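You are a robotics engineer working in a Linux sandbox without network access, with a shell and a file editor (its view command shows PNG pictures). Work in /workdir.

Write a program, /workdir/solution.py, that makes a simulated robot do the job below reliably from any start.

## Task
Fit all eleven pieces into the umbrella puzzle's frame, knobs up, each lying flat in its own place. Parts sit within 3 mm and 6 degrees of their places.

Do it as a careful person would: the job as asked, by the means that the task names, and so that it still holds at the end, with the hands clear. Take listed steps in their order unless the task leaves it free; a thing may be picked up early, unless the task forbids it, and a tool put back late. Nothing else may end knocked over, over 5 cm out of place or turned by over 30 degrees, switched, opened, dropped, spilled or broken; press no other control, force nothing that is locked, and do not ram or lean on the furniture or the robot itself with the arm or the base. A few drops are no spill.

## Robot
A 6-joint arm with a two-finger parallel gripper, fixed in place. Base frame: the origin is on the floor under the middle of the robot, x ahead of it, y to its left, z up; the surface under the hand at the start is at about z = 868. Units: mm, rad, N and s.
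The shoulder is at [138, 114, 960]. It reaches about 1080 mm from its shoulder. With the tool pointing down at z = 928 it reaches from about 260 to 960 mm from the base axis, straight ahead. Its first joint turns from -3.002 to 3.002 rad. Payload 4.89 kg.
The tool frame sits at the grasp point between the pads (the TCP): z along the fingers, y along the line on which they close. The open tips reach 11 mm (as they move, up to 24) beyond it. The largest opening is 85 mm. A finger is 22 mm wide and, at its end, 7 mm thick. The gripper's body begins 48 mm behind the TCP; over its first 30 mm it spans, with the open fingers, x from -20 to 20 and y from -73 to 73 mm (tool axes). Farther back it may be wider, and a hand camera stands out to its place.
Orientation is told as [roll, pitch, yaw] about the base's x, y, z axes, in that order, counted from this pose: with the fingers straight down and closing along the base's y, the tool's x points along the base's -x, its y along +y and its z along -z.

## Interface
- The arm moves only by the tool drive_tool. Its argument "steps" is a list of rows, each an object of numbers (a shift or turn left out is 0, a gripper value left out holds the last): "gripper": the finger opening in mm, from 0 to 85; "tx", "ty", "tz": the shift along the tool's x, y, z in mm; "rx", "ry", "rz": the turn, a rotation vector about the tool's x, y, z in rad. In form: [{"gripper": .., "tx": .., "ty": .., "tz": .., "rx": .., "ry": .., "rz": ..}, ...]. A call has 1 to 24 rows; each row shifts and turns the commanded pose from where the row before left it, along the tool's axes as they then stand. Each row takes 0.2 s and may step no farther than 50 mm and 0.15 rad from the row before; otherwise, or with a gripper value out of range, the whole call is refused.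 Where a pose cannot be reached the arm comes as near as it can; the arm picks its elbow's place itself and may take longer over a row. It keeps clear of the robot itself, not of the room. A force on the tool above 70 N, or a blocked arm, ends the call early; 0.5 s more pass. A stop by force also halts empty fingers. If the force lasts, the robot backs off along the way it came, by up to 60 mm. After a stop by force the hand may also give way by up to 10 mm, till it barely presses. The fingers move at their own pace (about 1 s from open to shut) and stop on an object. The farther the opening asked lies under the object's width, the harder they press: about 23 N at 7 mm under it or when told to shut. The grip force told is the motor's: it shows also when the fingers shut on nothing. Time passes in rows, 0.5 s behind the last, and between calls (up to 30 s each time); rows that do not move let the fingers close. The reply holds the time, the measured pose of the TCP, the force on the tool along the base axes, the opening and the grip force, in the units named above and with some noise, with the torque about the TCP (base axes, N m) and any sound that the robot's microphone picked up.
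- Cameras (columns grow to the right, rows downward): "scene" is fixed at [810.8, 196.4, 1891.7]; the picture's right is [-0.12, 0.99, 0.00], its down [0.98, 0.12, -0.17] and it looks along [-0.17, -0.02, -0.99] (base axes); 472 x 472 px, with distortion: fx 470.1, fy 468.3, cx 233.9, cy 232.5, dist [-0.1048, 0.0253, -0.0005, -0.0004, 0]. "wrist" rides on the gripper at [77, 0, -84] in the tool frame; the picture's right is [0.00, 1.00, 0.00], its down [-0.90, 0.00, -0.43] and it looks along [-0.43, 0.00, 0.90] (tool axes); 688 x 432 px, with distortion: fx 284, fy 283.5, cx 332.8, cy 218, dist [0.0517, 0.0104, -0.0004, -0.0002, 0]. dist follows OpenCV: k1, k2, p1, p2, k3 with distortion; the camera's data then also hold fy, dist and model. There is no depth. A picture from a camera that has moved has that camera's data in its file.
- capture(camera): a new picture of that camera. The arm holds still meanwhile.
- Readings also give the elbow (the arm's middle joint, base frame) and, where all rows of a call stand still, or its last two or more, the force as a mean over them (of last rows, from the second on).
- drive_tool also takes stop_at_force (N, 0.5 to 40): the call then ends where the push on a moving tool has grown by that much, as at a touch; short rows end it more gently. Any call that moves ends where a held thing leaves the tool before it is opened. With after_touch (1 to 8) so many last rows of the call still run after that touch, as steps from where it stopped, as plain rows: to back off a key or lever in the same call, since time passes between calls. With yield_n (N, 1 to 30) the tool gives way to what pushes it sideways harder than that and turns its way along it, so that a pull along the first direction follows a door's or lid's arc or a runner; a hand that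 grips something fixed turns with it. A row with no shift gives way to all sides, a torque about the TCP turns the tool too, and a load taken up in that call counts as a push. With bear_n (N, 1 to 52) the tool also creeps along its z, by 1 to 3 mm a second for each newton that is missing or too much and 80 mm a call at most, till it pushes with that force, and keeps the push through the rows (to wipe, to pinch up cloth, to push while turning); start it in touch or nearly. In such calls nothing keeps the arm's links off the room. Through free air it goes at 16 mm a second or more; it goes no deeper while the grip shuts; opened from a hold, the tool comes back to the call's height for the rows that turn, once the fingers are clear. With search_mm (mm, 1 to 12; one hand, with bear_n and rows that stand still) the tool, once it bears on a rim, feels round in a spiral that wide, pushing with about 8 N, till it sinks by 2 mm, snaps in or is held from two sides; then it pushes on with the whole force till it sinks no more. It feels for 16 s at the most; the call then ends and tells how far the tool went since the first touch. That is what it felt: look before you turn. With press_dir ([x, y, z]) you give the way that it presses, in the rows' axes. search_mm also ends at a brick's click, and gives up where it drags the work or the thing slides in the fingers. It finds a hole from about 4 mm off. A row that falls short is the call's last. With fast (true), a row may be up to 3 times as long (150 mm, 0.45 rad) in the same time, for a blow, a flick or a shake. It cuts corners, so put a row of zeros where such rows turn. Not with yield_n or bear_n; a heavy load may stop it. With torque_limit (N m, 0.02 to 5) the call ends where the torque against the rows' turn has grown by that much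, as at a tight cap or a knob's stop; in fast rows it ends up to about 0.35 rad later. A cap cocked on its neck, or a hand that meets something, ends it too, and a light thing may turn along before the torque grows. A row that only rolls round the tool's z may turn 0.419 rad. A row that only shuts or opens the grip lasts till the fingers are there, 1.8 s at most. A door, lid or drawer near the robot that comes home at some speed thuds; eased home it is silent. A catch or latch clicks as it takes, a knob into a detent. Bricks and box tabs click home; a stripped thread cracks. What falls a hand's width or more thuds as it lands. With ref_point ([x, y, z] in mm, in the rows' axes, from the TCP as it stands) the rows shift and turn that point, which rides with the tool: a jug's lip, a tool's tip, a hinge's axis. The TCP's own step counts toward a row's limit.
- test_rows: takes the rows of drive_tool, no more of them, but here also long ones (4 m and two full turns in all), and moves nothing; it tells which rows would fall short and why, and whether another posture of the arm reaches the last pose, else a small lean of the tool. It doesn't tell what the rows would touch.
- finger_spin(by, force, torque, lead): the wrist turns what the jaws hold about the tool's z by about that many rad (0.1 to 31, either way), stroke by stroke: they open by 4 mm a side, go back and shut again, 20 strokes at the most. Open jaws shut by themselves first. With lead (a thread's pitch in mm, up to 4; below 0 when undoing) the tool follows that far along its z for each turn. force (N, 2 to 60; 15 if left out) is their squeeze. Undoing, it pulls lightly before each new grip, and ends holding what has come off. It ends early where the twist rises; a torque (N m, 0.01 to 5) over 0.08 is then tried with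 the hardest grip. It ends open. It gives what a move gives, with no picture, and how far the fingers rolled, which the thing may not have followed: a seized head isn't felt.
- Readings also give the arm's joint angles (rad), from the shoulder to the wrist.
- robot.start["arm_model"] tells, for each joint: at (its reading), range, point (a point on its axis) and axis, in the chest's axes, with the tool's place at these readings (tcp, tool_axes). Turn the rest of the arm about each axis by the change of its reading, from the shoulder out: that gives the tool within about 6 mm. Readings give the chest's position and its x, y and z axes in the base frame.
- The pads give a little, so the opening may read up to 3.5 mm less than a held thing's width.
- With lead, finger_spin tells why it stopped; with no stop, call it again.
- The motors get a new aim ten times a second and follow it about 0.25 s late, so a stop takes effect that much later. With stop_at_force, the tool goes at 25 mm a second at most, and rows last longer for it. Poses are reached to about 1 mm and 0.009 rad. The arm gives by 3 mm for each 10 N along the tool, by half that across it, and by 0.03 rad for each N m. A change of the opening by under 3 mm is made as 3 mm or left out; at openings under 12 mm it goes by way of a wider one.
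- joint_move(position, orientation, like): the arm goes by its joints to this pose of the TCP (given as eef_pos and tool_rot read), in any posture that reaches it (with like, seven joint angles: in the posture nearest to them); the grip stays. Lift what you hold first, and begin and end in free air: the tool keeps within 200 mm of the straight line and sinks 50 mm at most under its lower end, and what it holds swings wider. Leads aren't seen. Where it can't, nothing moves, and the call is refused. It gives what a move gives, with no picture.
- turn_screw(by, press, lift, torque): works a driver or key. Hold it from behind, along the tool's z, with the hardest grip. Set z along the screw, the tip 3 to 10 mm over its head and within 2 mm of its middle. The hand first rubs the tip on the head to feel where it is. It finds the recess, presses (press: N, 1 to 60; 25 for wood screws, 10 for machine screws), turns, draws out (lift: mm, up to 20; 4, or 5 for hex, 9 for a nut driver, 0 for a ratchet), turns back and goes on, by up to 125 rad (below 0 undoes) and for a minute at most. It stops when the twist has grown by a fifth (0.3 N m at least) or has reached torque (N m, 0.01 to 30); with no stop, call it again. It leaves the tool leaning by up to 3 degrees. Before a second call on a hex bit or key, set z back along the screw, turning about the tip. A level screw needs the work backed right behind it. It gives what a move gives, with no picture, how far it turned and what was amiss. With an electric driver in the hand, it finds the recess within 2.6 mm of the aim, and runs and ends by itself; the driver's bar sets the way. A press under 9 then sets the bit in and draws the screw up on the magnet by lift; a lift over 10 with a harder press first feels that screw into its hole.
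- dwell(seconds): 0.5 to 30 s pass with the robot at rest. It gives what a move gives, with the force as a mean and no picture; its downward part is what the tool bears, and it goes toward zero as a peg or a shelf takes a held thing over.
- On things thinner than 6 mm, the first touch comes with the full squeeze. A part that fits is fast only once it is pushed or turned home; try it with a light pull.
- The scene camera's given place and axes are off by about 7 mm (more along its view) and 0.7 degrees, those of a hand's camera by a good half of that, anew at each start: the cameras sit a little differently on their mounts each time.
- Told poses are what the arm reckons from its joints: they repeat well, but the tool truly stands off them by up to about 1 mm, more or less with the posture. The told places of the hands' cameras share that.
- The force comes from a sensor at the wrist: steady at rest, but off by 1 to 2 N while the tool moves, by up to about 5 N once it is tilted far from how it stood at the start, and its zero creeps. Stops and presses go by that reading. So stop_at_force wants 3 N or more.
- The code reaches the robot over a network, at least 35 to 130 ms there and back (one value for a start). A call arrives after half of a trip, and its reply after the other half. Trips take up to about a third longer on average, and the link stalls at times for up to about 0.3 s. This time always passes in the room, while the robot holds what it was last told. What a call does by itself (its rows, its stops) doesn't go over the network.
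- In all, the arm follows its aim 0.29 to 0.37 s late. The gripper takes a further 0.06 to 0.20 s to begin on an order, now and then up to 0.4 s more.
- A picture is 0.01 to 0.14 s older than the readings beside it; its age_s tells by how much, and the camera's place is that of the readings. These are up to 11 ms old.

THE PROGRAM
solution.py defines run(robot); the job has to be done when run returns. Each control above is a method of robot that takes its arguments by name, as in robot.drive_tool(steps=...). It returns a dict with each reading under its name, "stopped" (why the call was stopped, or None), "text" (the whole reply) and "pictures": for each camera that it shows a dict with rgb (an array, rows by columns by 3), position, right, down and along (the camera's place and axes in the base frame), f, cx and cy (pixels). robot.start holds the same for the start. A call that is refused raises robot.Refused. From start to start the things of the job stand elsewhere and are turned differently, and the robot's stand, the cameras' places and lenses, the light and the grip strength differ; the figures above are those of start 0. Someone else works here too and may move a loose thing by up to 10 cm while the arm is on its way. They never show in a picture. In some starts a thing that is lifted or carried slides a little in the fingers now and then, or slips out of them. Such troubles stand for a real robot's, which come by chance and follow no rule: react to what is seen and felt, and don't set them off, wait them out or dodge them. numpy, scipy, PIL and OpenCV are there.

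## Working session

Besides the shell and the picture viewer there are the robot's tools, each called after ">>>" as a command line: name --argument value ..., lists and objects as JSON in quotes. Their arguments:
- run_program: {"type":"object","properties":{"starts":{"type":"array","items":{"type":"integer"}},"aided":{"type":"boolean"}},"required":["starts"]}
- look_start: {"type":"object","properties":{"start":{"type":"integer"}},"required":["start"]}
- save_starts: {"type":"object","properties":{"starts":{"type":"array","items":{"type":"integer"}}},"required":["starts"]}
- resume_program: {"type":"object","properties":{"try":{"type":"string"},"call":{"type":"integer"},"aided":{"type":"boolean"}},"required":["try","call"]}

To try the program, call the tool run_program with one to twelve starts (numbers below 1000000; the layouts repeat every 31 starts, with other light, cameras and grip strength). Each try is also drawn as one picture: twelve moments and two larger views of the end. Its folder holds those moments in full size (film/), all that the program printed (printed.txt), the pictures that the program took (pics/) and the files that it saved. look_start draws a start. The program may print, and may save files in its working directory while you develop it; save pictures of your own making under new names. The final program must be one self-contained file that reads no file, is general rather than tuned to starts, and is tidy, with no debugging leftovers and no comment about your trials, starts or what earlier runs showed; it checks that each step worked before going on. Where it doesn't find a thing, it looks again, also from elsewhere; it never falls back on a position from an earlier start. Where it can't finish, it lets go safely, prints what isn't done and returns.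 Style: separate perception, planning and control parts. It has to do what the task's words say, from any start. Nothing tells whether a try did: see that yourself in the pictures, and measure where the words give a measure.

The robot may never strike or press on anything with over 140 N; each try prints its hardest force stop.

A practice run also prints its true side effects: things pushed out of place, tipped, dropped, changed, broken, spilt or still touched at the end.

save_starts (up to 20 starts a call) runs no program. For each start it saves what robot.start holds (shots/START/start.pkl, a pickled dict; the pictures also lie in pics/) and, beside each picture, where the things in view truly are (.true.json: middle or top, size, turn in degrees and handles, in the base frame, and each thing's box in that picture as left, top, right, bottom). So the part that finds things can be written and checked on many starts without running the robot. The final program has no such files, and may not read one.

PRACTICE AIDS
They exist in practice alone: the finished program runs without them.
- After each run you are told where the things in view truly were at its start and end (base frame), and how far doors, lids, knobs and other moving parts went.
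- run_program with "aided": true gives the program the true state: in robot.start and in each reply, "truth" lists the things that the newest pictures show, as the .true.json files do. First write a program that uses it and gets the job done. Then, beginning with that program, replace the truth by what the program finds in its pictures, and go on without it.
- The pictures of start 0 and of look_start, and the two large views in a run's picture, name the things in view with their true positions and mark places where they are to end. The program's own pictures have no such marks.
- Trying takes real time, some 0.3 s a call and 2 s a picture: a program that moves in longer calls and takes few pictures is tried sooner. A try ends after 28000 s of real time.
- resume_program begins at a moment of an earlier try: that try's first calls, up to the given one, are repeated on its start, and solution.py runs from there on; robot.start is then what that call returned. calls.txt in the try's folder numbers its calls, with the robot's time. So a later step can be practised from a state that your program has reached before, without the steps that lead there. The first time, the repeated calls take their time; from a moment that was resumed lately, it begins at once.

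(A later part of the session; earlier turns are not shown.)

```bash
cd /workdir/dev && cat e_job.py z_dbg.py
```

```text
# ================================================================== the job

HOVER = 3.0                     # of a piece's underside over the frame before it goes in
AIMS = [(0, 0), (0, 0), (0.35, 0), (-0.2, 0.3), (-0.2, -0.3)]     # off the seat, try by try
SWEEP = [(450, 250), (450, 0), (450, -250), (280, -280), (110, -240), (110, 0), (110, 240),
         (280, 280)]            # places on the table: from the wall, and along it from the frame
GOES_PER_PIECE = 8
ROUNDS = 3


class Job:
    """What is known of the table, and the steps of the work."""

    def __init__(self, robot):
        self.robot = robot
        self.hand = Hand(robot)
        self.arm = Arm(robot.start)
        self.planner = None
        self.frame = None
        self.ground = []            # points (x, y) where things have lain on the table
        self.loose = {}             # piece: where it was last seen
        self.seated = {}            # piece: its pose in the frame's axes
        self.left_at = {}           # piece: the place where the hand last had to do with it
        self.held = None            # the piece in the fingers,
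        self.hold = None            # its pose in the tool's axes,
        self.first_hold = None      # and how the camera saw that when it was gripped

    # ---------------------------------------------------------------- moving about

    def travel(self, stance):
        self.hand.rise(self.planner.carry_z)
        arrived = self.hand.follow(tool_at(self.planner.route(self.hand.stance, stance)), 2)
        if not arrived or np.linalg.norm(self.hand.stance[:3] - stance[:3]) > 8:
            raise Setback("the arm fell short on its way")

    def look_at(self, target, distance, **wishes):
        self.travel(self.planner.viewpoint(self.hand.stance, target, distance, **wishes))
        return self.hand.look()

    def look_twice(self, target, distance, **wishes):
        first = self.look_at(target, distance, **wishes)
        return [first, self.look_at(target, distance, unlike=first.pose, **wishes)]

    def scene_view(self):
        return View(self.robot.capture(camera="scene")["pictures"]["scene"])

    def others(self, piece):
        """The (piece, pose) pairs of all known pieces but one."""
        poses = {**self.loose, **{other: self.frame @ pose for other, pose in self.seated.items()}}
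        return [(other, pose) for other, pose in poses.items() if other is not piece]

    def knobs(self, piece):
        return [pose for _, pose in self.others(piece)]

    def spots(self, piece):
        return self.planner.free_spots(piece, self.frame, self.others(piece), self.ground)

    # ---------------------------------------------------------------- getting to know the table

    def survey(self):
        """Find the frame, the wall and the box, and learn how the hand camera sits."""
        self.hand.rise(TABLE_Z + BOX_HEIGHT + 70)
        self.hand.grip(WIDE)
        scene, seen = self.first_sight()
        self.frame = rough = levelled(seen, TABLE_Z + FRAME_HEIGHT)
        scene.pin(shift(*seen[:3, 3]), shift(*rough[:3, 3]))
        self.planner = Planner(self.arm, find_table_edge(scene, rough))
        box_views = self.seek_box()
        self.seek_frame()
        self.calibrate_hand()
        if apart(rough, self.frame) < 30:
            scene.pin(shift(*rough[:3, 3]), shift(*self.frame[:3, 3]))
        self.planner.back = find_table_edge(scene, self.frame)
        for view in box_views:
            view.remount(self.hand.mount)
        self.note_box(box_views, self.planner.box[:2, 3])
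        self.ground += list(put(self.frame, rectangle(*FRAME_HALF))[:, :2])

    def first_sight(self):
        """The scene camera's view and the frame in it; the arm draws aside if it is hidden."""
        top = TABLE_Z + FRAME_HEIGHT
        start = self.hand.tool
        outward = (start[:3, 3] - self.arm.foot) * (1, 1, 0)
        for swing in (None, 0.0, 0.6, -0.6):
            if swing is not None:
                self.hand.slide(shift(*put(turn(z=swing), 400 * unit(outward)) - outward) @ start)
            scene = self.scene_view()
            middle = put(scene.pose, (0, 0, (top - scene.pose[2, 3]) / scene.pose[2, 2]))
            fit = find_frame(scene, middle, 700, top)
            if merit_of(fit) > 0.8:
                return scene, fit.pose
        raise Setback("the frame is not to be seen")

    def seek_box(self):
        """Look at the table's ends for the box; the views that show it."""
        back = self.planner.back
        for along in (-480, 480, -600, 600, -360, 360):
            target = put(back, (-TABLE_DEPTH / 2, along, BOX_HEIGHT))
            with contextlib.suppress(Setback):
                views = self.look_twice(target, 480, lean=0.9,
                                        heading=yaw_of(back) - np.copysign(2.0, along))
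                if self.note_box(views, target):
                    return views
        raise Setback("the box beside the work is not to be seen")

    def note_box(self, views, middle):
        fit = find_box(views, middle, self.planner.table_z)
        if merit_of(fit) > 0.6:
            self.planner.box = levelled(fit.pose, self.planner.table_z)
        return merit_of(fit) > 0.6

    def seek_frame(self):
        """Find the frame from well above where it last was."""
        view, top = None, self.planner.table_z + FRAME_HEIGHT
        for distance in (380, 320, 450):
            view = self.look_at(self.frame[:3, 3], distance, unlike=view and view.pose)
            fit = find_frame(view, self.frame[:2, 3], 320, top, self.seated, self.in_hand(view))
            if merit_of(fit) > 0.7:
                self.frame = levelled(fit.pose, top)
                return
        raise Setback("the frame is not to be seen")

    def calibrate_hand(self):
        postures = [(2.5, 0.25), (1.3, 0.55), (0.0, -0.15), (-1.5, 0.15), (-2.6, 0.6)]
        for way in (1, -1, 1):
            bearing = np.arctan2(*(self.frame[:2, 3] - self.arm.foot[:2])[::-1])
            views = [self.look_at(self.frame[:3, 3], 230, heading=bearing + swing, lean=lean)
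                     for swing, lean in postures[::way]]
            fits = [fit_frame(view, self.frame, (12, 6, 2.5, 2),
                              spread=(20, 20, 6, 0.02, 0.02, 0.2)) for view in views]
            if min(fit.support for fit in fits) > 0.8:
                mount, frame, error = calibrate(views, [fit.pose for fit in fits], self.frame)
                if error < 0.4:
                    self.hand.mount, self.frame = mount, frame
                    self.hand.wood = table_chroma(views, frame)
                    return
            self.seek_frame()
        raise Setback("the hand camera's views of the frame do not agree")

    # ---------------------------------------------------------------- finding pieces

    def sweep_places(self):
        return [put(self.planner.back, (-depth, along, 0)) for depth, along in SWEEP]

    def sweep(self):
        """Look the table over until every piece has been seen."""
        for target in self.sweep_places():
            missing = [piece for piece in PIECES if piece not in self.loose]
            if missing:
                with contextlib.suppress(Setback):
                    view = self.look_at(target, 290, heading=yaw_of(self.planner.back))
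                    self.note_lying(view, target, missing)

    def note_lying(self, view, middle, pieces):
        """Note those of some pieces that a view shows lying flat on the table."""
        chart = Chart(view, middle, 240, self.planner.table_z + THICKNESS, 2.0)
        for piece in pieces:
            fit = find_piece(view, chart, piece)
            if merit_of(fit) > 0.8:
                self.loose[piece] = levelled(fit.pose, chart.z)
                self.ground.append(fit.pose[:2, 3])

    def glimpses(self, view, middle, half, piece, count):
        """Rough poses at which a view shows a piece's paint on the table, bar known pieces."""
        alike = [(other, pose) for other, pose in self.others(piece)
                 if tint_match(piece, other.tints).any()]
        chart = Chart(view, middle, half, self.planner.table_z + 2 * THICKNESS, 2.5,
                      view.without(bodies=alike))
        chart.valid &= self.planner.on_table(put(np.eye(4), chart.xy, chart.z))
        chart.valid &= cKDTree(self.ground).query(chart.xy)[0] < 250
        return sightings([chart], piece, count, any_yaw=True)

    def search_places(self, piece):
        if piece in self.left_at:
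            yield self.left_at[piece]
        scene = self.scene_view()
        scene.wood = table_chroma([scene], self.frame)
        for pose in self.glimpses(scene, self.frame[:2, 3], 550, piece, 3):
            yield pose[:3, 3]
        yield self.frame[:3, 3]
        yield from self.sweep_places()

    def search(self, piece):
        """Look for a piece that is not where it was; False if it is nowhere to be seen."""
        if self.hand.opening < WIDE - 2:
            self.hand.grip(WIDE)
        examined = []
        for target in self.search_places(piece):
            with contextlib.suppress(Setback):
                for guess in self.glimpses(self.look_at(target, 290), target, 200, piece, 2):
                    if sum(apart(guess, earlier) < 40 for earlier in examined) < 2:
                        examined.append(guess)
                        if self.examine(piece, guess):
                            return True
        return False

    def examine(self, piece, guess):
        """Look closely from two sides; False if the piece is not there."""
        views = self.look_twice(guess[:3, 3], 175)
        if apart(guess, self.frame @ piece.seat) < 10:
            self.pin_to_frame(views)
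        return self.note(piece, guess, views)

    def pin_to_frame(self, views):
        for view in views:
            view.pin(self.frame_in(view), self.frame)

    def note(self, piece, guess, views):
        """Measure a piece in two views and note it as seated or loose; False if not seen."""
        knobs = self.knobs(piece)
        fit = locate_piece(views, piece, guess, self.planner.table_z, knobs)
        self.loose.pop(piece, None)
        self.seated.pop(piece, None)
        if merit_of(fit) < 0.7:
            return False
        local = np.linalg.inv(self.frame) @ fit.pose
        if lies_in_seat(piece, local):
            fit = fit_piece(views, piece, self.frame @ levelled(local, 0), (2, 2), IN_PLACE, knobs)
            self.seated[piece] = levelled(np.linalg.inv(self.frame) @ fit.pose, 0)
        else:
            self.loose[piece] = settled(piece, fit.pose, self.planner.table_z)
        return True

    # ---------------------------------------------------------------- keeping track

    def in_hand(self, view):
        return [(self.held, view.tool @ self.hold)] if self.held else []

    def frame_in(self, view):
        """The frame's pose as a view shows it."""
        guess = levelled(self.frame, self.planner.table_z + FRAME_HEIGHT)
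        fit = fit_frame(view, guess, seated=self.seated, loose=self.in_hand(view))
        if fit.support < 0.7:
            self.seek_frame()
            raise Setback("the frame was not where it had been")
        return fit.pose

    def check_grip(self):
        if abs(self.hand.opening - 2 * KNOB_RADIUS) > 3.5:
            raise Setback("the knob is not between the fingers")

    def measure_hold(self, view):
        """Measure how the piece lies in the fingers, and check that it has not slid in them."""
        guess = view.tool @ self.hold
        free = fit_piece([view], self.held, guess, (6, 4, 2.5, 2), ANY_HEIGHT)
        seen = np.linalg.inv(view.tool) @ free.pose
        self.first_hold = seen if self.first_hold is None else self.first_hold
        slid = offset(self.first_hold, seen)[:3]
        fit = fit_piece([view], self.held, guess @ turn(z=offset(guess, free.pose)[5]),
                        spread=IN_PLACE)
        if fit.support < 0.6 or np.linalg.norm(slid / (1.0, 1.0, 1.8)) > 1:
            raise Setback("it has shifted in the fingers")
        self.hold = np.linalg.inv(view.tool) @ fit.pose

    def track(self):
        """Measure the held piece and the frame in one picture; the piece's pose."""
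        self.check_grip()
        view = self.hand.look()
        self.measure_hold(view)
        self.frame = self.frame_in(view)
        return view.tool @ self.hold

    # ---------------------------------------------------------------- handling a piece

    def pick(self, piece, grasp, clutter):
        pose = self.loose.pop(piece)
        self.left_at[piece] = pose[:3, 3]
        stance = grip_stance(pose, *grasp)
        opening = WIDE if clutter_gap(stance[None], clutter, WIDE)[0] > 2 else NARROW
        self.travel(at_height(stance, max(self.planner.carry_z, stance[2] + 35)))
        if abs(self.hand.opening - opening) > 2:
            self.hand.grip(opening)
        fit = fit_piece([self.hand.look()], piece, pose, (6, 3, 2.5, 2), (20, 20, *IN_PLACE[2:]),
                        self.knobs(piece))
        if fit.support < 0.7:
            raise Setback("it is not where it was")
        self.hand.lower(tool_at(grip_stance(fit.pose, *grasp)))
        self.hand.grip(0.0)
        self.check_grip()
        self.held, self.first_hold = piece, None
        self.hold = squeezed(np.linalg.inv(self.hand.tool) @ fit.pose)
        self.measure_hold(self.hand.look())

    def carry_over(self, pose):
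        self.travel(at_height(stance_of(pose @ np.linalg.inv(self.hold)), self.planner.carry_z))
        self.check_grip()

    def release(self):
        if self.held:
            self.left_at[self.held] = at_height(self.hand.stance[:3], self.planner.table_z)
        self.held = None
        if self.hand.opening < NARROW - 2:
            self.hand.grip(NARROW)
        self.hand.rise(self.planner.carry_z)

    def set_down(self, rest):
        self.carry_over(rest)
        if self.hand.slide(shift(z=10) @ rest @ np.linalg.inv(self.hold), 3.5, stop_at_force=4.0):
            self.hand.feel_down(13)
        self.loose[self.held] = levelled(self.hand.tool @ self.hold, rest[2, 3])
        self.release()

    def line_up(self, berth, aim):
        """Bring the hovering piece to where it clears the sides of its berth."""
        def clearance(pose):
            return berth.clearance(np.linalg.inv(self.frame @ aim) @ pose)

        for trims in range(10):
            pose = self.track()
            if (clearance(pose) > (0.5 - 0.05 * trims) * berth.play
                    or not self.hand.trim(pose, self.frame @ aim @ berth.middle, clearance)):
                return

    def insert(self):
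        """Line the held piece up over its seat and lower it until it lies on the pocket's floor."""
        berth, lift = Berth(self.held, self.seated), THICKNESS + HOVER
        self.carry_over(self.frame @ berth.middle)
        self.track()
        self.hand.lower(shift(z=lift) @ self.frame @ berth.middle @ np.linalg.inv(self.hold))
        for aim in AIMS:
            self.line_up(berth, shift(*aim, lift))
            self.hand.feel_down(lift + 3)
            height = (np.linalg.inv(self.frame) @ self.hand.tool @ self.hold)[2, 3]
            if height < THICKNESS / 2:
                return
            if abs(height - THICKNESS) > 1.5:
                break
            self.hand.rise(self.hand.stance[2] + HOVER + 0.5)
        raise Setback("it does not go in")

    def fit_in(self, piece):
        """One go at bringing a loose piece into its seat, or to a handier place."""
        clutter = clutter_of(self.frame, self.knobs(piece))
        grasp, rest = self.planner.transfer(piece, self.loose[piece], self.frame @ piece.seat,
                                            clutter, self.spots(piece))
        self.pick(piece, grasp, clutter)
        if rest is not None:
            self.set_down(rest)
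            return
        self.insert()
        self.release()
        self.examine(piece, self.frame @ piece.seat)
        if piece not in self.seated:
            raise Setback("it does not lie flat in its seat")

    def let_go(self):
        """Put down what is held, on a free place if that can be done, and draw back."""
        with contextlib.suppress(Setback):
            if self.held and self.hand.opening > 3:
                spots = self.spots(self.held)
                self.set_down(self.planner.rest_for(self.hand.tool, self.hold, spots))
        with contextlib.suppress(Setback):
            if self.held and self.hand.opening > 3:
                self.hand.feel_down(self.hand.stance[2] - self.planner.table_z)
        with contextlib.suppress(Setback):
            self.release()

    # ---------------------------------------------------------------- the whole

    def work_on(self, piece):
        for _ in range(GOES_PER_PIECE):
            if not (piece in self.seated or piece in self.loose or self.search(piece)):
                print(f"{piece.name}: it is not to be seen")
            if piece not in self.loose:
                return
            try:
                self.fit_in(piece)
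            except Setback as setback:
                print(f"{piece.name}: {setback}")
                self.let_go()

    def inspect(self):
        """Check once more that the seated pieces lie flat in their seats."""
        self.seek_frame()
        views = self.look_twice(self.frame[:3, 3], 240)
        self.pin_to_frame(views)
        for piece in list(self.seated):
            self.note(piece, self.frame @ piece.seat, views)
            if piece not in self.seated:
                self.examine(piece, self.frame @ piece.seat)

    def do(self):
        self.survey()
        self.sweep()
        for _ in range(ROUNDS):
            for piece in work_order(self.frame, self.arm.foot):
                self.work_on(piece)
            try:
                self.inspect()
            except Setback as setback:
                print(f"last check: {setback}")
                continue
            if len(self.seated) == len(PIECES):
                break
        self.travel(self.planner.viewpoint(self.hand.stance, self.frame[:3, 3], 380))


def run(robot):
    job = Job(robot)
    try:
        job.do()
    except Setback as setback:
        print(f"Stopped: {setback}.")
    left = [piece.name for piece in PIECES if piece not in job.seated]
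    print(f"Not in the frame: {', '.join(left)}." if left else "All eleven pieces lie in place.")
import pickle as _pk, time as _time, traceback as _tb
np.set_printoptions(suppress=True,linewidth=200,precision=2)
_LOG=[];_T=[]
def _say(*a): _T.append('%3d '%len(_LOG)+' '.join(str(x) for x in a))
def _f(v): return '['+' '.join('%.2f'%x for x in v)+']'
def _o(a,b): return _f(offset(a,b)*[1,1,1,57.3,57.3,57.3])
def _p(P): return 'None' if P is None else '(%.1f %.1f %.1f y%.1f t%.1f)'%(*P[:3,3],np.degrees(yaw_of(P)),np.degrees(tilt_of(P)))
class _Rec:
    def __init__(s,r): s._r=r; s.start=r.start; s.Refused=r.Refused
    def __getattr__(s,n):
        f=getattr(s._r,n)
        def g(**k):
            r=f(**k); q=dict(r); q['pictures']={c:{a:b for a,b in p.items() if a!='rgb'} for c,p in (r.get('pictures') or {}).items()}
            j=_J[0]; st=None
            if n=='capture': st=dict(tool=j.hand.tool,opening=j.hand.opening,mount=j.hand.mount,frame=j.frame,wood=j.wood,held=j.held and j.held.name,hold=None if j.hold is None else j.hold.copy(),loose={p.name:v for p,v in j.loose.items()},seated={p.name:v for p,v in j.seated.items()},back=j.planner and j.planner.back,box=j.planner and j.planner.box)
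            _LOG.append((n,k,q,st))
            for l in r['text'].split('\n'):
                if 'sound' in l or 'thud' in l or 'heard' in l: _say('SOUND',l)
            if r['stopped'] and 'as was asked' not in r['stopped']: _say('STOP',r['stopped'])
            return r
        return g
_J=[None]
def _wrap(o,n,after=None,before=None):
    f=o[n] if isinstance(o,dict) else getattr(o,n,None)
    if f is None: return
    def g(*a,**k):
        if before: before(*a,**k)
        r=f(*a,**k)
        if after: after(r,*a,**k)
        return r
    if isinstance(o,dict): o[n]=g
    else: setattr(o,n,g)
_G=globals();_Q=[0]
def _q(d): _Q[0]+=d
_wrap(Job,'__init__',lambda r,s,*a:_J.__setitem__(0,s))
_wrap(_G,'fit_piece',lambda r,v,p,g,*a,**k:_Q[0] or _say('  fit',p.name,'%.2f %.2f'%r[1:3],_o(g,r.pose)))
_wrap(_G,'fit_frame',lambda r,v,g,*a,**k:_Q[0] or _say('  fitframe %.2f %.2f'%r[1:3],_o(g,r.pose)))
_wrap(_G,'find_piece',lambda r,v,c,p,*a,**k:(_q(-1),r.support>.5 and _say('  find',p.name,'%.2f %.2f'%r[1:3],_p(r.pose))),lambda *a,**k:_q(1))
_wrap(_G,'find_frame',lambda r,*a,**k:(_q(-1),_say('  findframe %.2f %.2f'%r[1:3],_p(r.pose))),lambda *a,**k:_q(1))
_wrap(_G,'find_box',lambda r,*a:_say('BOX',_p(r[0]),'%.2f %.2f'%r[1:3]))
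_wrap(_G,'find_table_edge',lambda r,*a:_say('WALL',_p(r)))
_wrap(_G,'calibrate',lambda r,v,*a:_say('CAL',len(v),_o(np.eye(4),r[0]),_p(r[1]),'%.2f'%r[2]))
_wrap(Berth,'__init__',lambda r,s,p,*a:_say('  seat',_o(p.seat,s.middle),'play %.2f'%s.play))
_wrap(Job,'pick',None,lambda s,p,g,*a:_say('PICK',p.name,_f(g[:3]),'t',s.hand.reading['time_s']))
_wrap(Job,'set_down',None,lambda s,*a:_say('SETDOWN'))
_wrap(Job,'insert',None,lambda s,*a:_say('  hold',_f(s.hold[:3,3]),'w',s.hand.opening))
_wrap(Hand,'trim',lambda r,s,p,g,m:_say('  trim',r,_o(g,p),'%.2f'%m(p)))
_wrap(_G,'locate_piece',lambda r,v,p,g,*a,**k:(_q(-1),_say('  LOCATE',p.name,'%.2f %.2f'%r[1:3],r.pose is not None and _o(g,r.pose),_p(r.pose))),lambda *a,**k:_q(1))
_wrap(Job,'note',lambda r,s,p,*a:p in s.seated and _say('  SEATED',p.name,_o(p.seat,s.seated[p])))
_wrap(Job,'track',lambda r,s:_say('  track',_o(s.frame@s.held.seat,r)))
_wrap(Job,'search',None,lambda s,p:_say('SEARCH',p.name))
_wrap(Hand,'feel_down',lambda r,s,*a,**k:_say('  FEEL',r,_J[0].held and _o(_J[0].frame@_J[0].held.seat,s.tool@_J[0].hold),s.reading['ft_force']))
_si=Setback.__init__
Setback.__init__=lambda s,*a:(_say('SETBACK',*a),_si(s,*a))[1]
_run=run
def run(robot):
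    t=_time.time()
    try: _run(_Rec(robot))
    except Exception: print(_tb.format_exc()[-900:])
    _say('END real',round(_time.time()-t),'cpu',round(_time.process_time()))
    open('trace.txt','w').write('\n'.join(_T)+'\n'); _pk.dump((robot.start,_LOG),open('log.pkl','wb'))
```

```bash
cd /workdir/dev && sed -i 's/wood=j.wood/wood=j.hand.wood/' z_dbg.py && python3 build.py dbg && cat rp.py shots.py build.py && ls .. ../tries 2>/dev/null | head -40; cat u11.py | head -70
```

```text
from sol import *
import pickle,glob,json
from PIL import Image
np.set_printoptions(suppress=True,linewidth=200,precision=2)
PN={p.name:p for p in PIECES}
class Run:
    def __init__(s,n,st=None):
        s.d=glob.glob('/workdir/runs/%03d_%s'%(n,'*' if st is None else 'start%d'%st))[0]
        s.start,s.log=pickle.load(open(s.d+'/log.pkl','rb'))
        s.files=sorted(f for f in glob.glob(s.d+'/pics/*.png') if '/000_' not in f); s.files.sort(key=lambda f:int(f.split('/')[-1].split('_')[0]))
        s.caps=[i for i,l in enumerate(s.log) if l[0]=='capture']
        s.trace=open(s.d+'/trace.txt').read().split('\n')
        W=[c for c in s.caps if s.log[c][1]['camera']=='wrist']
        h=Hand.__new__(Hand); h.bias=np.zeros(3); pairs=[]
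        for c in W[:400]:
            j=max(j for j in range(c) if 'eef_pos' in s.log[j][2]); h.reading=s.log[j][2]
            pairs.append((h.tool,camera_pose(s.log[c][2]['pictures']['wrist'])))
        s.cam=reconcile(pairs)[1]; s.wrist=[c+1 for c in W]
    def view(s,i,mount=None):
        """i = number shown in trace (count of calls incl. this capture)"""
        k=max(j for j,c in enumerate(s.caps) if c<i); n,kw,r,st=s.log[s.caps[k]]
        cam=kw['camera']; p=dict(r['pictures'][cam]); p['rgb']=np.array(Image.open(s.files[k]).convert('RGB'))
        v=View(p) if cam=='scene' else View(p,st['mount'] if mount is None else mount,camera_pose(p)@np.linalg.inv(s.cam),st['opening'],st['wood'])
        v.rgb=p['rgb']; v.st=st; v.truth=r.get('truth'); return v
def draw(v,items,Z=4,box=None,mask=None):
    pts=[v.project(P) for P,c in items]
    if box is None:
        a=pts[0].min(0)-15;b=pts[0].max(0)+15
        box=np.clip(np.r_[a,b],0,[v.rgb.shape[1],v.rgb.shape[0]]*2).astype(int)
    x0,y0,x1,y1=box
    im=cv2.resize(v.rgb[y0:y1,x0:x1],None,fx=Z,fy=Z,interpolation=cv2.INTER_CUBIC)
    m=cv2.resize((v.free if mask is None else mask)[y0:y1,x0:x1],None,fx=Z,fy=Z,interpolation=cv2.INTER_NEAREST)
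    im[cv2.morphologyEx(m,cv2.MORPH_GRADIENT,np.ones((2,2)))>0]=(255,0,255)
    for q,(P,c) in zip(pts,items):
        for x,y in (q-(x0,y0)+.5)*Z-.5: cv2.circle(im,(int(round(x)),int(round(y))),1 if Z>2 else 0,c,-1)
    return im
def mosaic(ims,cols,f='/tmp/m.png'):
    h=max(i.shape[0] for i in ims);w=max(i.shape[1] for i in ims)
    M=np.zeros((h*((len(ims)+cols-1)//cols),w*cols,3),np.uint8)
    for k,i in enumerate(ims): M[k//cols*h:k//cols*h+i.shape[0],k%cols*w:k%cols*w+i.shape[1]]=i
    Image.fromarray(M).save(f)
def o(a,b): return offset(a,b)*[1,1,1,57.3,57.3,57.3]
from rp import *
W=pickle.load(open('worlds.pkl','rb'))
SZ=[np.ptp(p.outline,axis=0) for p in PIECES]
def true_poses(tr):
    """piece -> pose from a truth list"""
    out={};k=0
    for t in tr:
        if 'piece' not in t['name']: continue
        while k<11 and np.abs(SZ[k]-t['size'][:2]).max()>1.6: k+=1
        if k>10: break
        p=PIECES[k]; k+=1; c=(p.outline.min(0)+p.outline.max(0))/2
        out[p]=flat(*t['centre'][:2],t['foot_top_z'][0]+6,np.radians(t['yaw']))@shift(*-c)
    return out
def shot(s):
    st=pickle.load(open(f'/workdir/shots/{s}/start.pkl','rb'))
    j=json.load(open(glob.glob(f'/workdir/shots/{s}/**/*scene*.true.json',recursive=True)[0]))
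    if isinstance(j,dict): j=j.get('things',j)
    return st,true_poses(j)
import sys,os
os.chdir('/workdir/dev')
s='\n\n'.join(open(f).read().rstrip()+'\n' for f in ('a_head.py','b_see.py','c_plan.py','d_ctl.py','e_job.py') if os.path.exists(f))
open('sol.py','w').write(s)
if 'dbg' in sys.argv: s+='\n\n'+open('z_dbg.py').read()
for a in sys.argv[1:]:
    if a.endswith('.py'): s+='\n\n'+open(a).read()
if len(sys.argv)>1: open('../solution.py','w').write(s)
..:
dev
mont.py
pics
runs
shots
solution.py
start0
stats.py
from u3 import *
import sol
C=np.array([[0,-.9027,-.4303,77],[1,0,0,0],[0,-.4303,.9027,-84],[0,0,0,1.]])
def edges2(view,points,normals,pose,reach,mask,face,gamma,wallmode,metric):
    pixels = view.project(put(pose, points))
    along = unit(view.project(put(pose, points + normals[:, ::-1] * (-0.1, 0.1))) - pixels)
    across = along[:, ::-1] * (-1, 1)
    wall=np.maximum(((view.project(put(pose,points,-6))-pixels)*across).sum(1),0)
    step, margin = 0.5, 4
    ticks = np.arange(-reach - margin * step, reach + (margin + 0.5) * step, step)
    base=pixels+(wallmode[0]*wall)[:,None]*across
    profile = np.maximum(view.colours(base[:, None] + ticks[:, None] * across[:, None]),0)
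    mean=profile.mean((1,2),keepdims=True)+1
    pr=mean*(profile/mean)**gamma/gamma
    if metric:
        # remove brightness along the face colour
        c=unit(np.exp(np.array([face[0],0,face[1]]))); pr=pr-metric*(pr@c)[...,None]*c; pr=pr*(1+1.5*metric)
    slope = ndimage.gaussian_filter1d(pr, 0.9, axis=1, order=1, mode="nearest") / step
    inside = profile[:, :-2 * margin]
    strength = np.sqrt((slope ** 2).mean(2))
    spread = 0.1 + 0.2 * np.linalg.norm(face)
    likeness = np.exp(-((chroma(inside) - face) ** 2).sum(2) / (2 * spread ** 2))
    before, here, after = (strength[:, margin + d:len(ticks) - margin + d] for d in (-1, 0, 1))
    contrast = here / (inside.mean(2) + 25)
    merit = (here > before) * (here >= after) * likeness * contrast ** 2 / (contrast ** 2 + 0.002)
    ticks = ticks[margin:-margin]
    best = np.arange(len(points)), np.argmax(merit * np.exp(-0.25 * (ticks / reach) ** 2), 1)
    bend = np.minimum(before[best] - 2 * here[best] + after[best], -1e-6)
    found = ticks[best[1]] + step * np.clip((before[best] - after[best]) / (2 * bend), -1, 1)
    visible = view.shows(pixels + 1.5 * across, mask) & view.shows(pixels - 1.5 * across, mask)
    weights = np.where(visible & (merit[best] > 0.12), merit[best], 0)/(1+(wall*wallmode[1])**2)
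    return Edges(pixels + found[:, None] * across, across, weights, visible)
G={}
for c in R.caps:
    v=R.view(c+1,m)
    if not v.st['held'] or c+1==50: continue
    T=v.told@np.linalg.inv(C); v.g=v.tool@v.st['hold']; v.tool=T; v.remount(m)
    G.setdefault(v.st['held'],[]).append(v)
def ev(gamma,wm,metric,pr=False):
    sol.find_edges=lambda *a:edges2(*a,gamma,wm,metric)
    D=[];S=[];Y=[];Q=[]
    for n,vs in G.items():
        p=PN[n]; hold=np.linalg.inv(vs[0].tool)@levelled(vs[0].g,873.5); d=[]
        for v in vs:
            f=fit_piece(v,p,v.tool@hold,v.st['wood'],(4,2.5,1.5),(3,3,.05,.001,.001,.1))
            e=offset(v.tool@hold,f.pose); d.append([e[0],e[1],e[5]*p.radius]); S.append(f.support); Y.append((np.linalg.inv(v.tool)@f.pose)[1,3])
            mask=v.without([f.pose]); px=v.project(put(f.pose,p.face)); face=np.median(chroma(v.colours(px))[v.shows(px,mask)],0)
            e=sol.find_edges(v,p.points,p.normals,f.pose,2,mask,face); r=-edge_errors(v,p.points,f.pose,e); Q.append((np.average(r,weights=e.weights),np.average(abs(r),weights=e.weights)))
        d=np.array(d); D+=list((d-d.mean(0))*np.sqrt(len(d)/(len(d)-1)))
        if pr: print(n,(d-d[0])[1:].ravel(),np.array(S[-len(d):]),np.array(Y[-len(d):]))
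    print(gamma,wm,metric,'rms',np.sqrt((np.array(D)**2).mean(0)).round(3)*10,'support %.2f min %.2f'%(np.mean(S),min(S)),'y %.2f %.2f'%(np.mean(Y),np.std(Y)),'dil/abs',np.mean(Q,0),np.std(Q,0))
if __name__=='__main__':
  for g in (1,2.2,.5):
    for wm,metric in (((0,0),0),((0,1),0),((.3,.7),0),((.5,.5),0),((1,0),1),((1,.5),1),((1,0),.8),((.7,.5),.8)): ev(g,wm,metric)
  ev(1,(0,0),0,True)
```

>>> run_program --starts '[6,7,16,4]' --aided true

```text
start 6: the program ran to its end; ended at 459 s after 276 calls; force stops 0; side effects: none; picture: runs/013_start6/film.png
truly, at the start (base frame, mm): puzzle frame middle [719.0, 79.0, 875.0], turned -90.0 degrees; canopy piece middle [678.0, -114.0, 880.0], turned -62.0 degrees; canopy piece middle [902.0, 169.0, 880.0], turned -3.0 degrees; canopy piece middle [777.0, -142.0, 880.0], turned 54.0 degrees; canopy piece middle [511.0, 29.0, 880.0], turned 159.0 degrees; canopy piece middle [713.0, 274.0, 880.0], turned -90.0 degrees; handle piece middle [936.0, -3.0, 880.0], turned -127.0 degrees; cloud piece middle [534.0, 122.0, 880.0], turned 134.0 degrees; cloud piece middle [678.0, -212.0, 880.0], turned -155.0 degrees; large raindrop piece middle [568.0, -162.0, 880.0], turned -152.0 degrees; medium raindrop piece middle [516.0, 214.0, 880.0], turned 66.0 degrees; small raindrop piece middle [604.0, -89.0, 880.0], turned -166.0 degrees; first bench drawer middle [656.0, 62.0, 695.0], slid to 0.0 (shut 0.0, open 360.0)
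truly, at the end (base frame, mm): puzzle frame middle [719.0, 79.0, 875.0], turned -90.0 degrees; canopy piece middle [764.0, 157.0, 889.0], turned -89.0 degrees; canopy piece middle [761.0, 139.0, 889.0], turned -90.0 degrees; canopy piece middle [758.0, 111.0, 889.0], turned -90.0 degrees; canopy piece middle [761.0, 83.0, 889.0], turned -90.0 degrees; canopy piece middle [764.0, 65.0, 889.0], turned -90.0 degrees; handle piece middle [680.0, 129.0, 889.0], turned -90.0 degrees; cloud piece middle [667.0, 42.0, 889.0], turned -91.0 degrees; cloud piece middle [664.0, -2.0, 889.0], turned -90.0 degrees; large raindrop piece middle [769.0, -8.0, 889.0], turned -89.0 degrees; medium raindrop piece middle [712.0, 8.0, 889.0], turned -91.0 degrees; small raindrop piece middle [691.0, 167.0, 889.0], turned -89.0 degrees
truly, parts that move: first bench drawer slides from 0 (shut) to 360 (open) mm: 0 at the start, 0 to 0 on the way, 0 at the end
All eleven pieces lie in place.

start 7: the program ran to its end; ended at 667 s after 379 calls; force stops 0; side effects: none; picture: runs/013_start7/film.png
truly, at the start (base frame, mm): puzzle frame middle [885.0, 175.0, 875.0], turned -90.0 degrees; canopy piece middle [701.0, -78.0, 880.0], turned -52.0 degrees; canopy piece middle [1081.0, 199.0, 880.0], turned -32.0 degrees; canopy piece middle [726.0, 170.0, 880.0], turned -122.0 degrees; canopy piece middle [671.0, 75.0, 880.0], turned 163.0 degrees; canopy piece middle [740.0, 391.0, 880.0], turned 91.0 degrees; handle piece middle [907.0, -49.0, 880.0], turned -41.0 degrees; cloud piece middle [712.0, 267.0, 880.0], turned 8.0 degrees; cloud piece middle [799.0, -83.0, 880.0], turned 95.0 degrees; large raindrop piece middle [634.0, 168.0, 880.0], turned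 -49.0 degrees; medium raindrop piece middle [1037.0, 299.0, 880.0], turned -50.0 degrees; small raindrop piece middle [1003.0, 7.0, 880.0], turned 17.0 degrees
truly, at the end (base frame, mm): puzzle frame middle [885.0, 175.0, 875.0], turned -90.0 degrees; canopy piece middle [930.0, 252.0, 889.0], turned -90.0 degrees; canopy piece middle [927.0, 235.0, 889.0], turned -89.0 degrees; canopy piece middle [924.0, 207.0, 889.0], turned -90.0 degrees; canopy piece middle [928.0, 179.0, 889.0], turned -89.0 degrees; canopy piece middle [930.0, 161.0, 889.0], turned -90.0 degrees; handle piece middle [846.0, 225.0, 889.0], turned -90.0 degrees; cloud piece middle [832.0, 139.0, 889.0], turned -90.0 degrees; cloud piece middle [831.0, 94.0, 889.0], turned -89.0 degrees; large raindrop piece middle [935.0, 89.0, 889.0], turned -90.0 degrees; medium raindrop piece middle [878.0, 104.0, 889.0], turned -91.0 degrees; small raindrop piece middle [857.0, 263.0, 889.0], turned -89.0 degrees
truly, parts that move: first bench drawer slides from 0 (shut) to 360 (open) mm: 0 at the start, 0 to 0 on the way, 0 at the end
green panel: it has shifted in the fingers
small raindrop: it is not where it was
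All eleven pieces lie in place.

start 16: the program ran to its end; ended at 559 s after 338 calls; force stops 0; side effects: none; picture: runs/013_start16/film.png
truly, at the start (base frame, mm): puzzle frame middle [666.0, 38.0, 875.0], turned -43.0 degrees; canopy piece middle [715.0, -166.0, 880.0], turned -121.0 degrees; canopy piece middle [469.0, 77.0, 880.0], turned -62.0 degrees; canopy piece middle [533.0, -122.0, 880.0], turned 89.0 degrees; canopy piece middle [397.0, 33.0, 880.0], turned -153.0 degrees; canopy piece middle [530.0, 204.0, 880.0], turned 26.0 degrees; handle piece middle [874.0, 104.0, 880.0], turned -167.0 degrees; cloud piece middle [454.0, -51.0, 880.0], turned 37.0 degrees; cloud piece middle [840.0, -80.0, 880.0], turned 79.0 degrees; large raindrop piece middle [611.0, -201.0, 880.0], turned 36.0 degrees; medium raindrop piece middle [328.0, 75.0, 880.0], turned -140.0 degrees; small raindrop piece middle [709.0, -290.0, 880.0], turned -29.0 degrees
truly, at the end (base frame, mm): puzzle frame middle [666.0, 38.0, 875.0], turned -43.0 degrees; canopy piece middle [640.0, 125.0, 889.0], turned -43.0 degrees; canopy piece middle [651.0, 111.0, 889.0], turned -43.0 degrees; canopy piece middle [670.0, 89.0, 889.0], turned -43.0 degrees; canopy piece middle [693.0, 72.0, 889.0], turned -43.0 degrees; canopy piece middle [708.0, 62.0, 889.0], turned -43.0 degrees; handle piece middle [604.0, 44.0, 889.0], turned -43.0 degrees; cloud piece middle [657.0, -25.0, 889.0], turned -43.0 degrees; cloud piece middle [688.0, -57.0, 889.0], turned -43.0 degrees; large raindrop piece middle [764.0, 16.0, 889.0], turned -43.0 degrees; medium raindrop piece middle [714.0, -15.0, 889.0], turned -43.0 degrees; small raindrop piece middle [583.0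, 78.0, 889.0], turned -43.0 degrees
truly, parts that move: first bench drawer slides from 0 (shut) to 360 (open) mm: 0 at the start, 0 to 0 on the way, 0 at the end
purple panel: it has slipped out of the fingers
handle: it has slipped out of the fingers
handle: it has shifted in the fingers
All eleven pieces lie in place.

start 4: the program ran to its end; ended at 554 s after 341 calls; force stops 0; side effects: none; picture: runs/013_start4/film.png
truly, at the start (base frame, mm): puzzle frame middle [468.0, -594.0, 875.0], turned -180.0 degrees; canopy piece middle [121.0, -383.0, 880.0], turned -17.0 degrees; canopy piece middle [648.0, -580.0, 880.0], turned 179.0 degrees; canopy piece middle [267.0, -654.0, 880.0], turned -126.0 degrees; canopy piece middle [735.0, -425.0, 880.0], turned -154.0 degrees; canopy piece middle [644.0, -469.0, 880.0], turned -13.0 degrees; handle piece middle [208.0, -801.0, 880.0], turned 13.0 degrees; cloud piece middle [384.0, -438.0, 880.0], turned 167.0 degrees; cloud piece middle [245.0, -492.0, 880.0], turned 152.0 degrees; large raindrop piece middle [293.0, -416.0, 880.0], turned -109.0 degrees; medium raindrop piece middle [597.0, -350.0, 880.0], turned 18.0 degrees; small raindrop piece middle [420.0, -756.0, 880.0], turned 174.0 degrees
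truly, at the end (base frame, mm): puzzle frame middle [468.0, -594.0, 875.0], turned -180.0 degrees; canopy piece middle [545.0, -639.0, 889.0], turned -179.0 degrees; canopy piece middle [528.0, -636.0, 889.0], turned -179.0 degrees; canopy piece middle [500.0, -632.0, 889.0], turned -179.0 degrees; canopy piece middle [471.0, -637.0, 889.0], turned -180.0 degrees; canopy piece middle [454.0, -639.0, 889.0], turned -180.0 degrees; handle piece middle [517.0, -554.0, 889.0], turned 180.0 degrees; cloud piece middle [431.0, -542.0, 889.0], turned 180.0 degrees; cloud piece middle [387.0, -539.0, 889.0], turned -180.0 degrees; large raindrop piece middle [382.0, -645.0, 889.0], turned -180.0 degrees; medium raindrop piece middle [396.0, -587.0, 889.0], turned 180.0 degrees; small raindrop piece middle [556.0, -565.0, 889.0], turned -179.0 degrees
truly, parts that move: first bench drawer slides from 0 (shut) to 360 (open) mm: 0 at the start, 0 to 0 on the way, 0 at the end; second bench drawer slides from 0 (shut) to 360 (open) mm: 0 at the start, 0 to 0 on the way, 0 at the end
yellow panel: it has shifted in the fingers
small raindrop: it is not where it was
All eleven pieces lie in place.
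```

```bash
cd /workdir/runs && for s in 6 7 16 4; do echo == $s; grep -E "BOX|CAL|END|SOUND|STOP" 013_start$s/trace.txt | cut -c1-170; grep -B4 -A6 SETBACK 013_start$s/trace.txt | cut -c1-150; done; ls 013_start6
```

```text
== 6
  7 BOX (774.5 -476.2 1112.4 y93.1 t0.2) 0.63 0.99
 19 CAL 5 [-1.32 3.49 0.30 -0.26 0.10 0.08] (718.9 78.0 883.1 y-90.0 t0.0) 0.03
 19 BOX (772.8 -471.8 1108.9 y93.0 t0.1) 0.63 0.98
276 END real 371 cpu 24
== 7
  7 BOX (917.7 -373.6 1106.7 y93.5 t0.7) 0.65 0.97
 19 CAL 5 [-6.95 1.99 1.16 -0.02 -0.08 0.33] (885.7 175.5 882.7 y-89.9 t0.0) 0.05
 19 BOX (923.8 -370.4 1107.4 y93.0 t0.4) 0.71 0.97
379 END real 508 cpu 39
117   fitframe 1.00 0.59 [-0.20 -0.12 -0.05 0.06 0.07 0.02]
117   track [0.07 0.03 38.65 0.07 0.14 4.25]
119   fit green panel 0.96 0.57 [0.14 0.19 -5.13 -0.00 -0.00 1.02]
119   fit green panel 0.70 0.59 [-0.35 -1.18 -0.00 -0.00 0.00 -0.09]
119 SETBACK it has shifted in the fingers
119 SETDOWN
123   FEEL True [2.91 -202.15 0.84 -0.21 0.20 0.09] [0.0, -0.3, -0.3]
125 PICK green panel [-0.17 0.42] t 242.6
128   fit green panel 0.99 0.71 [0.04 0.74 0.00 -0.00 -0.00 0.81]
131   fit green panel 0.94 0.55 [0.39 0.26 0.22 0.00 -0.00 0.34]
131   fit green panel 0.94 0.55 [0.42 0.28 0.00 0.00 -0.00 0.01]
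--
323   fit medium raindrop 0.99 0.93 [-0.01 0.02 0.01 0.00 0.00 -0.12]
323   SEATED medium raindrop [0.04 0.26 0.00 0.00 0.00 -1.34]
323 PICK small raindrop [-2.79 0.35] t 569.3
326   fit small raindrop 0.00 0.00 [0.00 0.00 0.00 0.00 0.00 -0.00]
326 SETBACK it is not where it was
326 SEARCH small raindrop
335   LOCATE small raindrop 0.93 0.90 [2.38 -2.19 -6.01 -0.78 -1.76 7.33] (1005.4 6.5 873.7 y17.3 t1.9)
335 PICK small raindrop [2.18 0.49] t 583.7
337   fit small raindrop 0.90 0.73 [-0.23 -0.52 0.00 0.00 0.00 -0.09]
340   fit small raindrop 0.53 0.22 [-3.05 1.18 0.03 0.00 -0.00 1.63]
340   fit small raindrop 0.78 0.13 [0.13 -0.18 0.00 -0.00 0.00 -0.16]
== 16
  8 BOX (1053.3 -312.3 1108.6 y138.4 t0.6) 0.68 0.94
 21 CAL 5 [-1.97 0.19 1.55 0.28 0.48 0.19] (667.0 39.4 883.6 y-43.1 t0.0) 0.03
 21 BOX (1056.4 -314.9 1107.0 y138.0 t0.4) 0.79 0.94
 45 STOP stopped in row 11: the held thing left the tool; the commanded pose is now the measured one
186 STOP stopped in row 5: the held thing left the tool; the commanded pose is now the measured one
338 END real 434 cpu 29
 43   fit purple panel 0.92 0.75 [-0.30 0.16 -0.00 -0.00 0.00 0.01]
 43   hold [-5.44 0.29 29.82] w 12.0
 43   seat [-0.00 -0.02 0.00 0.00 0.00 -0.02] play 0.59
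 45 STOP stopped in row 11: the held thing left the tool; the commanded pose is now the measured one
 45 SETBACK it has slipped out of the fingers
 46 SEARCH purple panel
 53   LOCATE purple panel 0.97 0.94 [2.05 1.63 6.69 -7.71 12.65 3.88] (666.6 95.2 887.3 y-26.1 t14.8)
 53 PICK purple panel [0.52 0.42] t 97.5
 55   fit purple panel 0.99 0.52 [0.22 0.37 -0.00 -0.00 -0.00 -0.04]
 58   fit purple panel 0.98 0.75 [-0.07 0.27 -0.20 0.00 -0.00 0.06]
 58   fit purple panel 0.97 0.75 [-0.08 0.24 -0.01 -0.00 -0.00 0.00]
--
185   fit handle 0.94 0.70 [0.09 -0.19 0.02 0.00 0.00 -0.03]
185   hold [-5.58 -0.20 29.84] w 11.5
185   seat [0.00 0.01 0.00 0.00 0.00 0.00] play 0.58
186 STOP stopped in row 5: the held thing left the tool; the commanded pose is now the measured one
186 SETBACK it has slipped out of the fingers
187 SEARCH handle
194   LOCATE handle 1.00 0.93 [-0.38 -0.26 -5.98 -0.10 -0.00 -0.36] (854.3 104.2 874.6 y-170.4 t0.1)
194 PICK handle [1.75 0.42] t 317.4
196   fit handle 0.99 0.93 [-0.16 -0.05 0.00 -0.00 0.00 -0.08]
199   fit handle 0.99 0.68 [-0.26 0.32 0.29 -0.00 -0.00 0.14]
199   fit handle 0.99 0.68 [-0.32 0.31 0.01 0.00 0.01 0.00]
199   hold [-6.26 0.26 28.54] w 11.5
199   seat [0.00 0.01 0.00 0.00 0.00 0.00] play 0.58
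202   fit handle 0.99 0.68 [0.03 0.63 -1.59 0.00 -0.00 -3.54]
202   fit handle 0.97 0.68 [0.26 0.72 -0.03 0.01 -0.02 0.10]
202 SETBACK it has shifted in the fingers
202 SETDOWN
205   FEEL True [-167.87 69.07 -6.95 -0.21 0.12 -0.10] [0.9, -0.5, 2.4]
207 PICK handle [-0.17 0.42] t 345.6
210   fit handle 0.99 0.84 [0.05 0.20 0.00 0.00 -0.00 -4.19]
213   fit handle 0.98 0.73 [0.55 -0.12 0.33 -0.00 -0.00 -0.01]
213   fit handle 0.98 0.73 [0.57 -0.19 0.02 0.00 0.00 -0.05]
== 4
  7 BOX (-64.5 -629.3 1100.8 y2.9 t0.4) 0.72 0.99
 19 CAL 5 [2.58 0.63 -7.33 0.34 0.41 -0.07] (467.1 -594.3 883.1 y-179.6 t0.0) 0.03
 19 BOX (-67.2 -623.7 1109.3 y3.3 t0.2) 0.86 0.98
341 END real 436 cpu 31
 84   hold [-4.76 0.26 28.96] w 11.5
 84   seat [-0.02 0.01 0.00 0.00 0.00 0.15] play 0.56
 87   fit yellow panel 0.92 0.61 [-0.42 -0.23 -2.25 -0.00 0.00 0.07]
 87   fit yellow panel 0.83 0.61 [-0.81 -0.42 -0.01 -0.00 0.00 0.03]
 87 SETBACK it has shifted in the fingers
 87 SETDOWN
 90   FEEL True [-48.88 -193.93 -4.19 -0.24 0.10 0.45] [-0.2, -1.5, 0.1]
 92 PICK yellow panel [-0.26 0.35] t 181.7
 95   fit yellow panel 0.98 0.75 [-0.48 0.15 0.00 -0.00 -0.00 -0.13]
 98   fit yellow panel 0.97 0.64 [0.71 0.06 0.18 0.00 -0.00 -0.25]
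 98   fit yellow panel 0.98 0.64 [0.75 0.08 0.00 0.00 -0.00 0.01]
--
295   fit medium raindrop 1.00 0.93 [-0.02 0.02 0.00 0.01 -0.00 0.11]
295   SEATED medium raindrop [-0.13 0.19 0.00 0.00 0.00 -0.53]
295 PICK small raindrop [1.22 0.21] t 494.2
298   fit small raindrop 0.00 0.00 [0.00 0.00 0.00 0.00 0.00 -0.00]
298 SETBACK it is not where it was
298 SEARCH small raindrop
307   LOCATE small raindrop 0.98 0.89 [0.72 0.62 -6.38 0.28 -1.23 4.27] (419.4 -754.3 873.7 y174.3 t1.3)
307 PICK small raindrop [-2.79 0.28] t 508.8
309   fit small raindrop 1.00 0.78 [0.20 -0.21 -0.00 0.00 0.00 0.06]
312   fit small raindrop 1.00 0.31 [-0.08 -0.01 -0.00 -0.00 -0.00 -0.19]
312   fit small raindrop 1.00 0.31 [-0.09 -0.02 0.00 -0.00 -0.00 -0.03]
calls.txt
film
film.png
log.pkl
pics
printed.txt
solution.py
trace.txt
```

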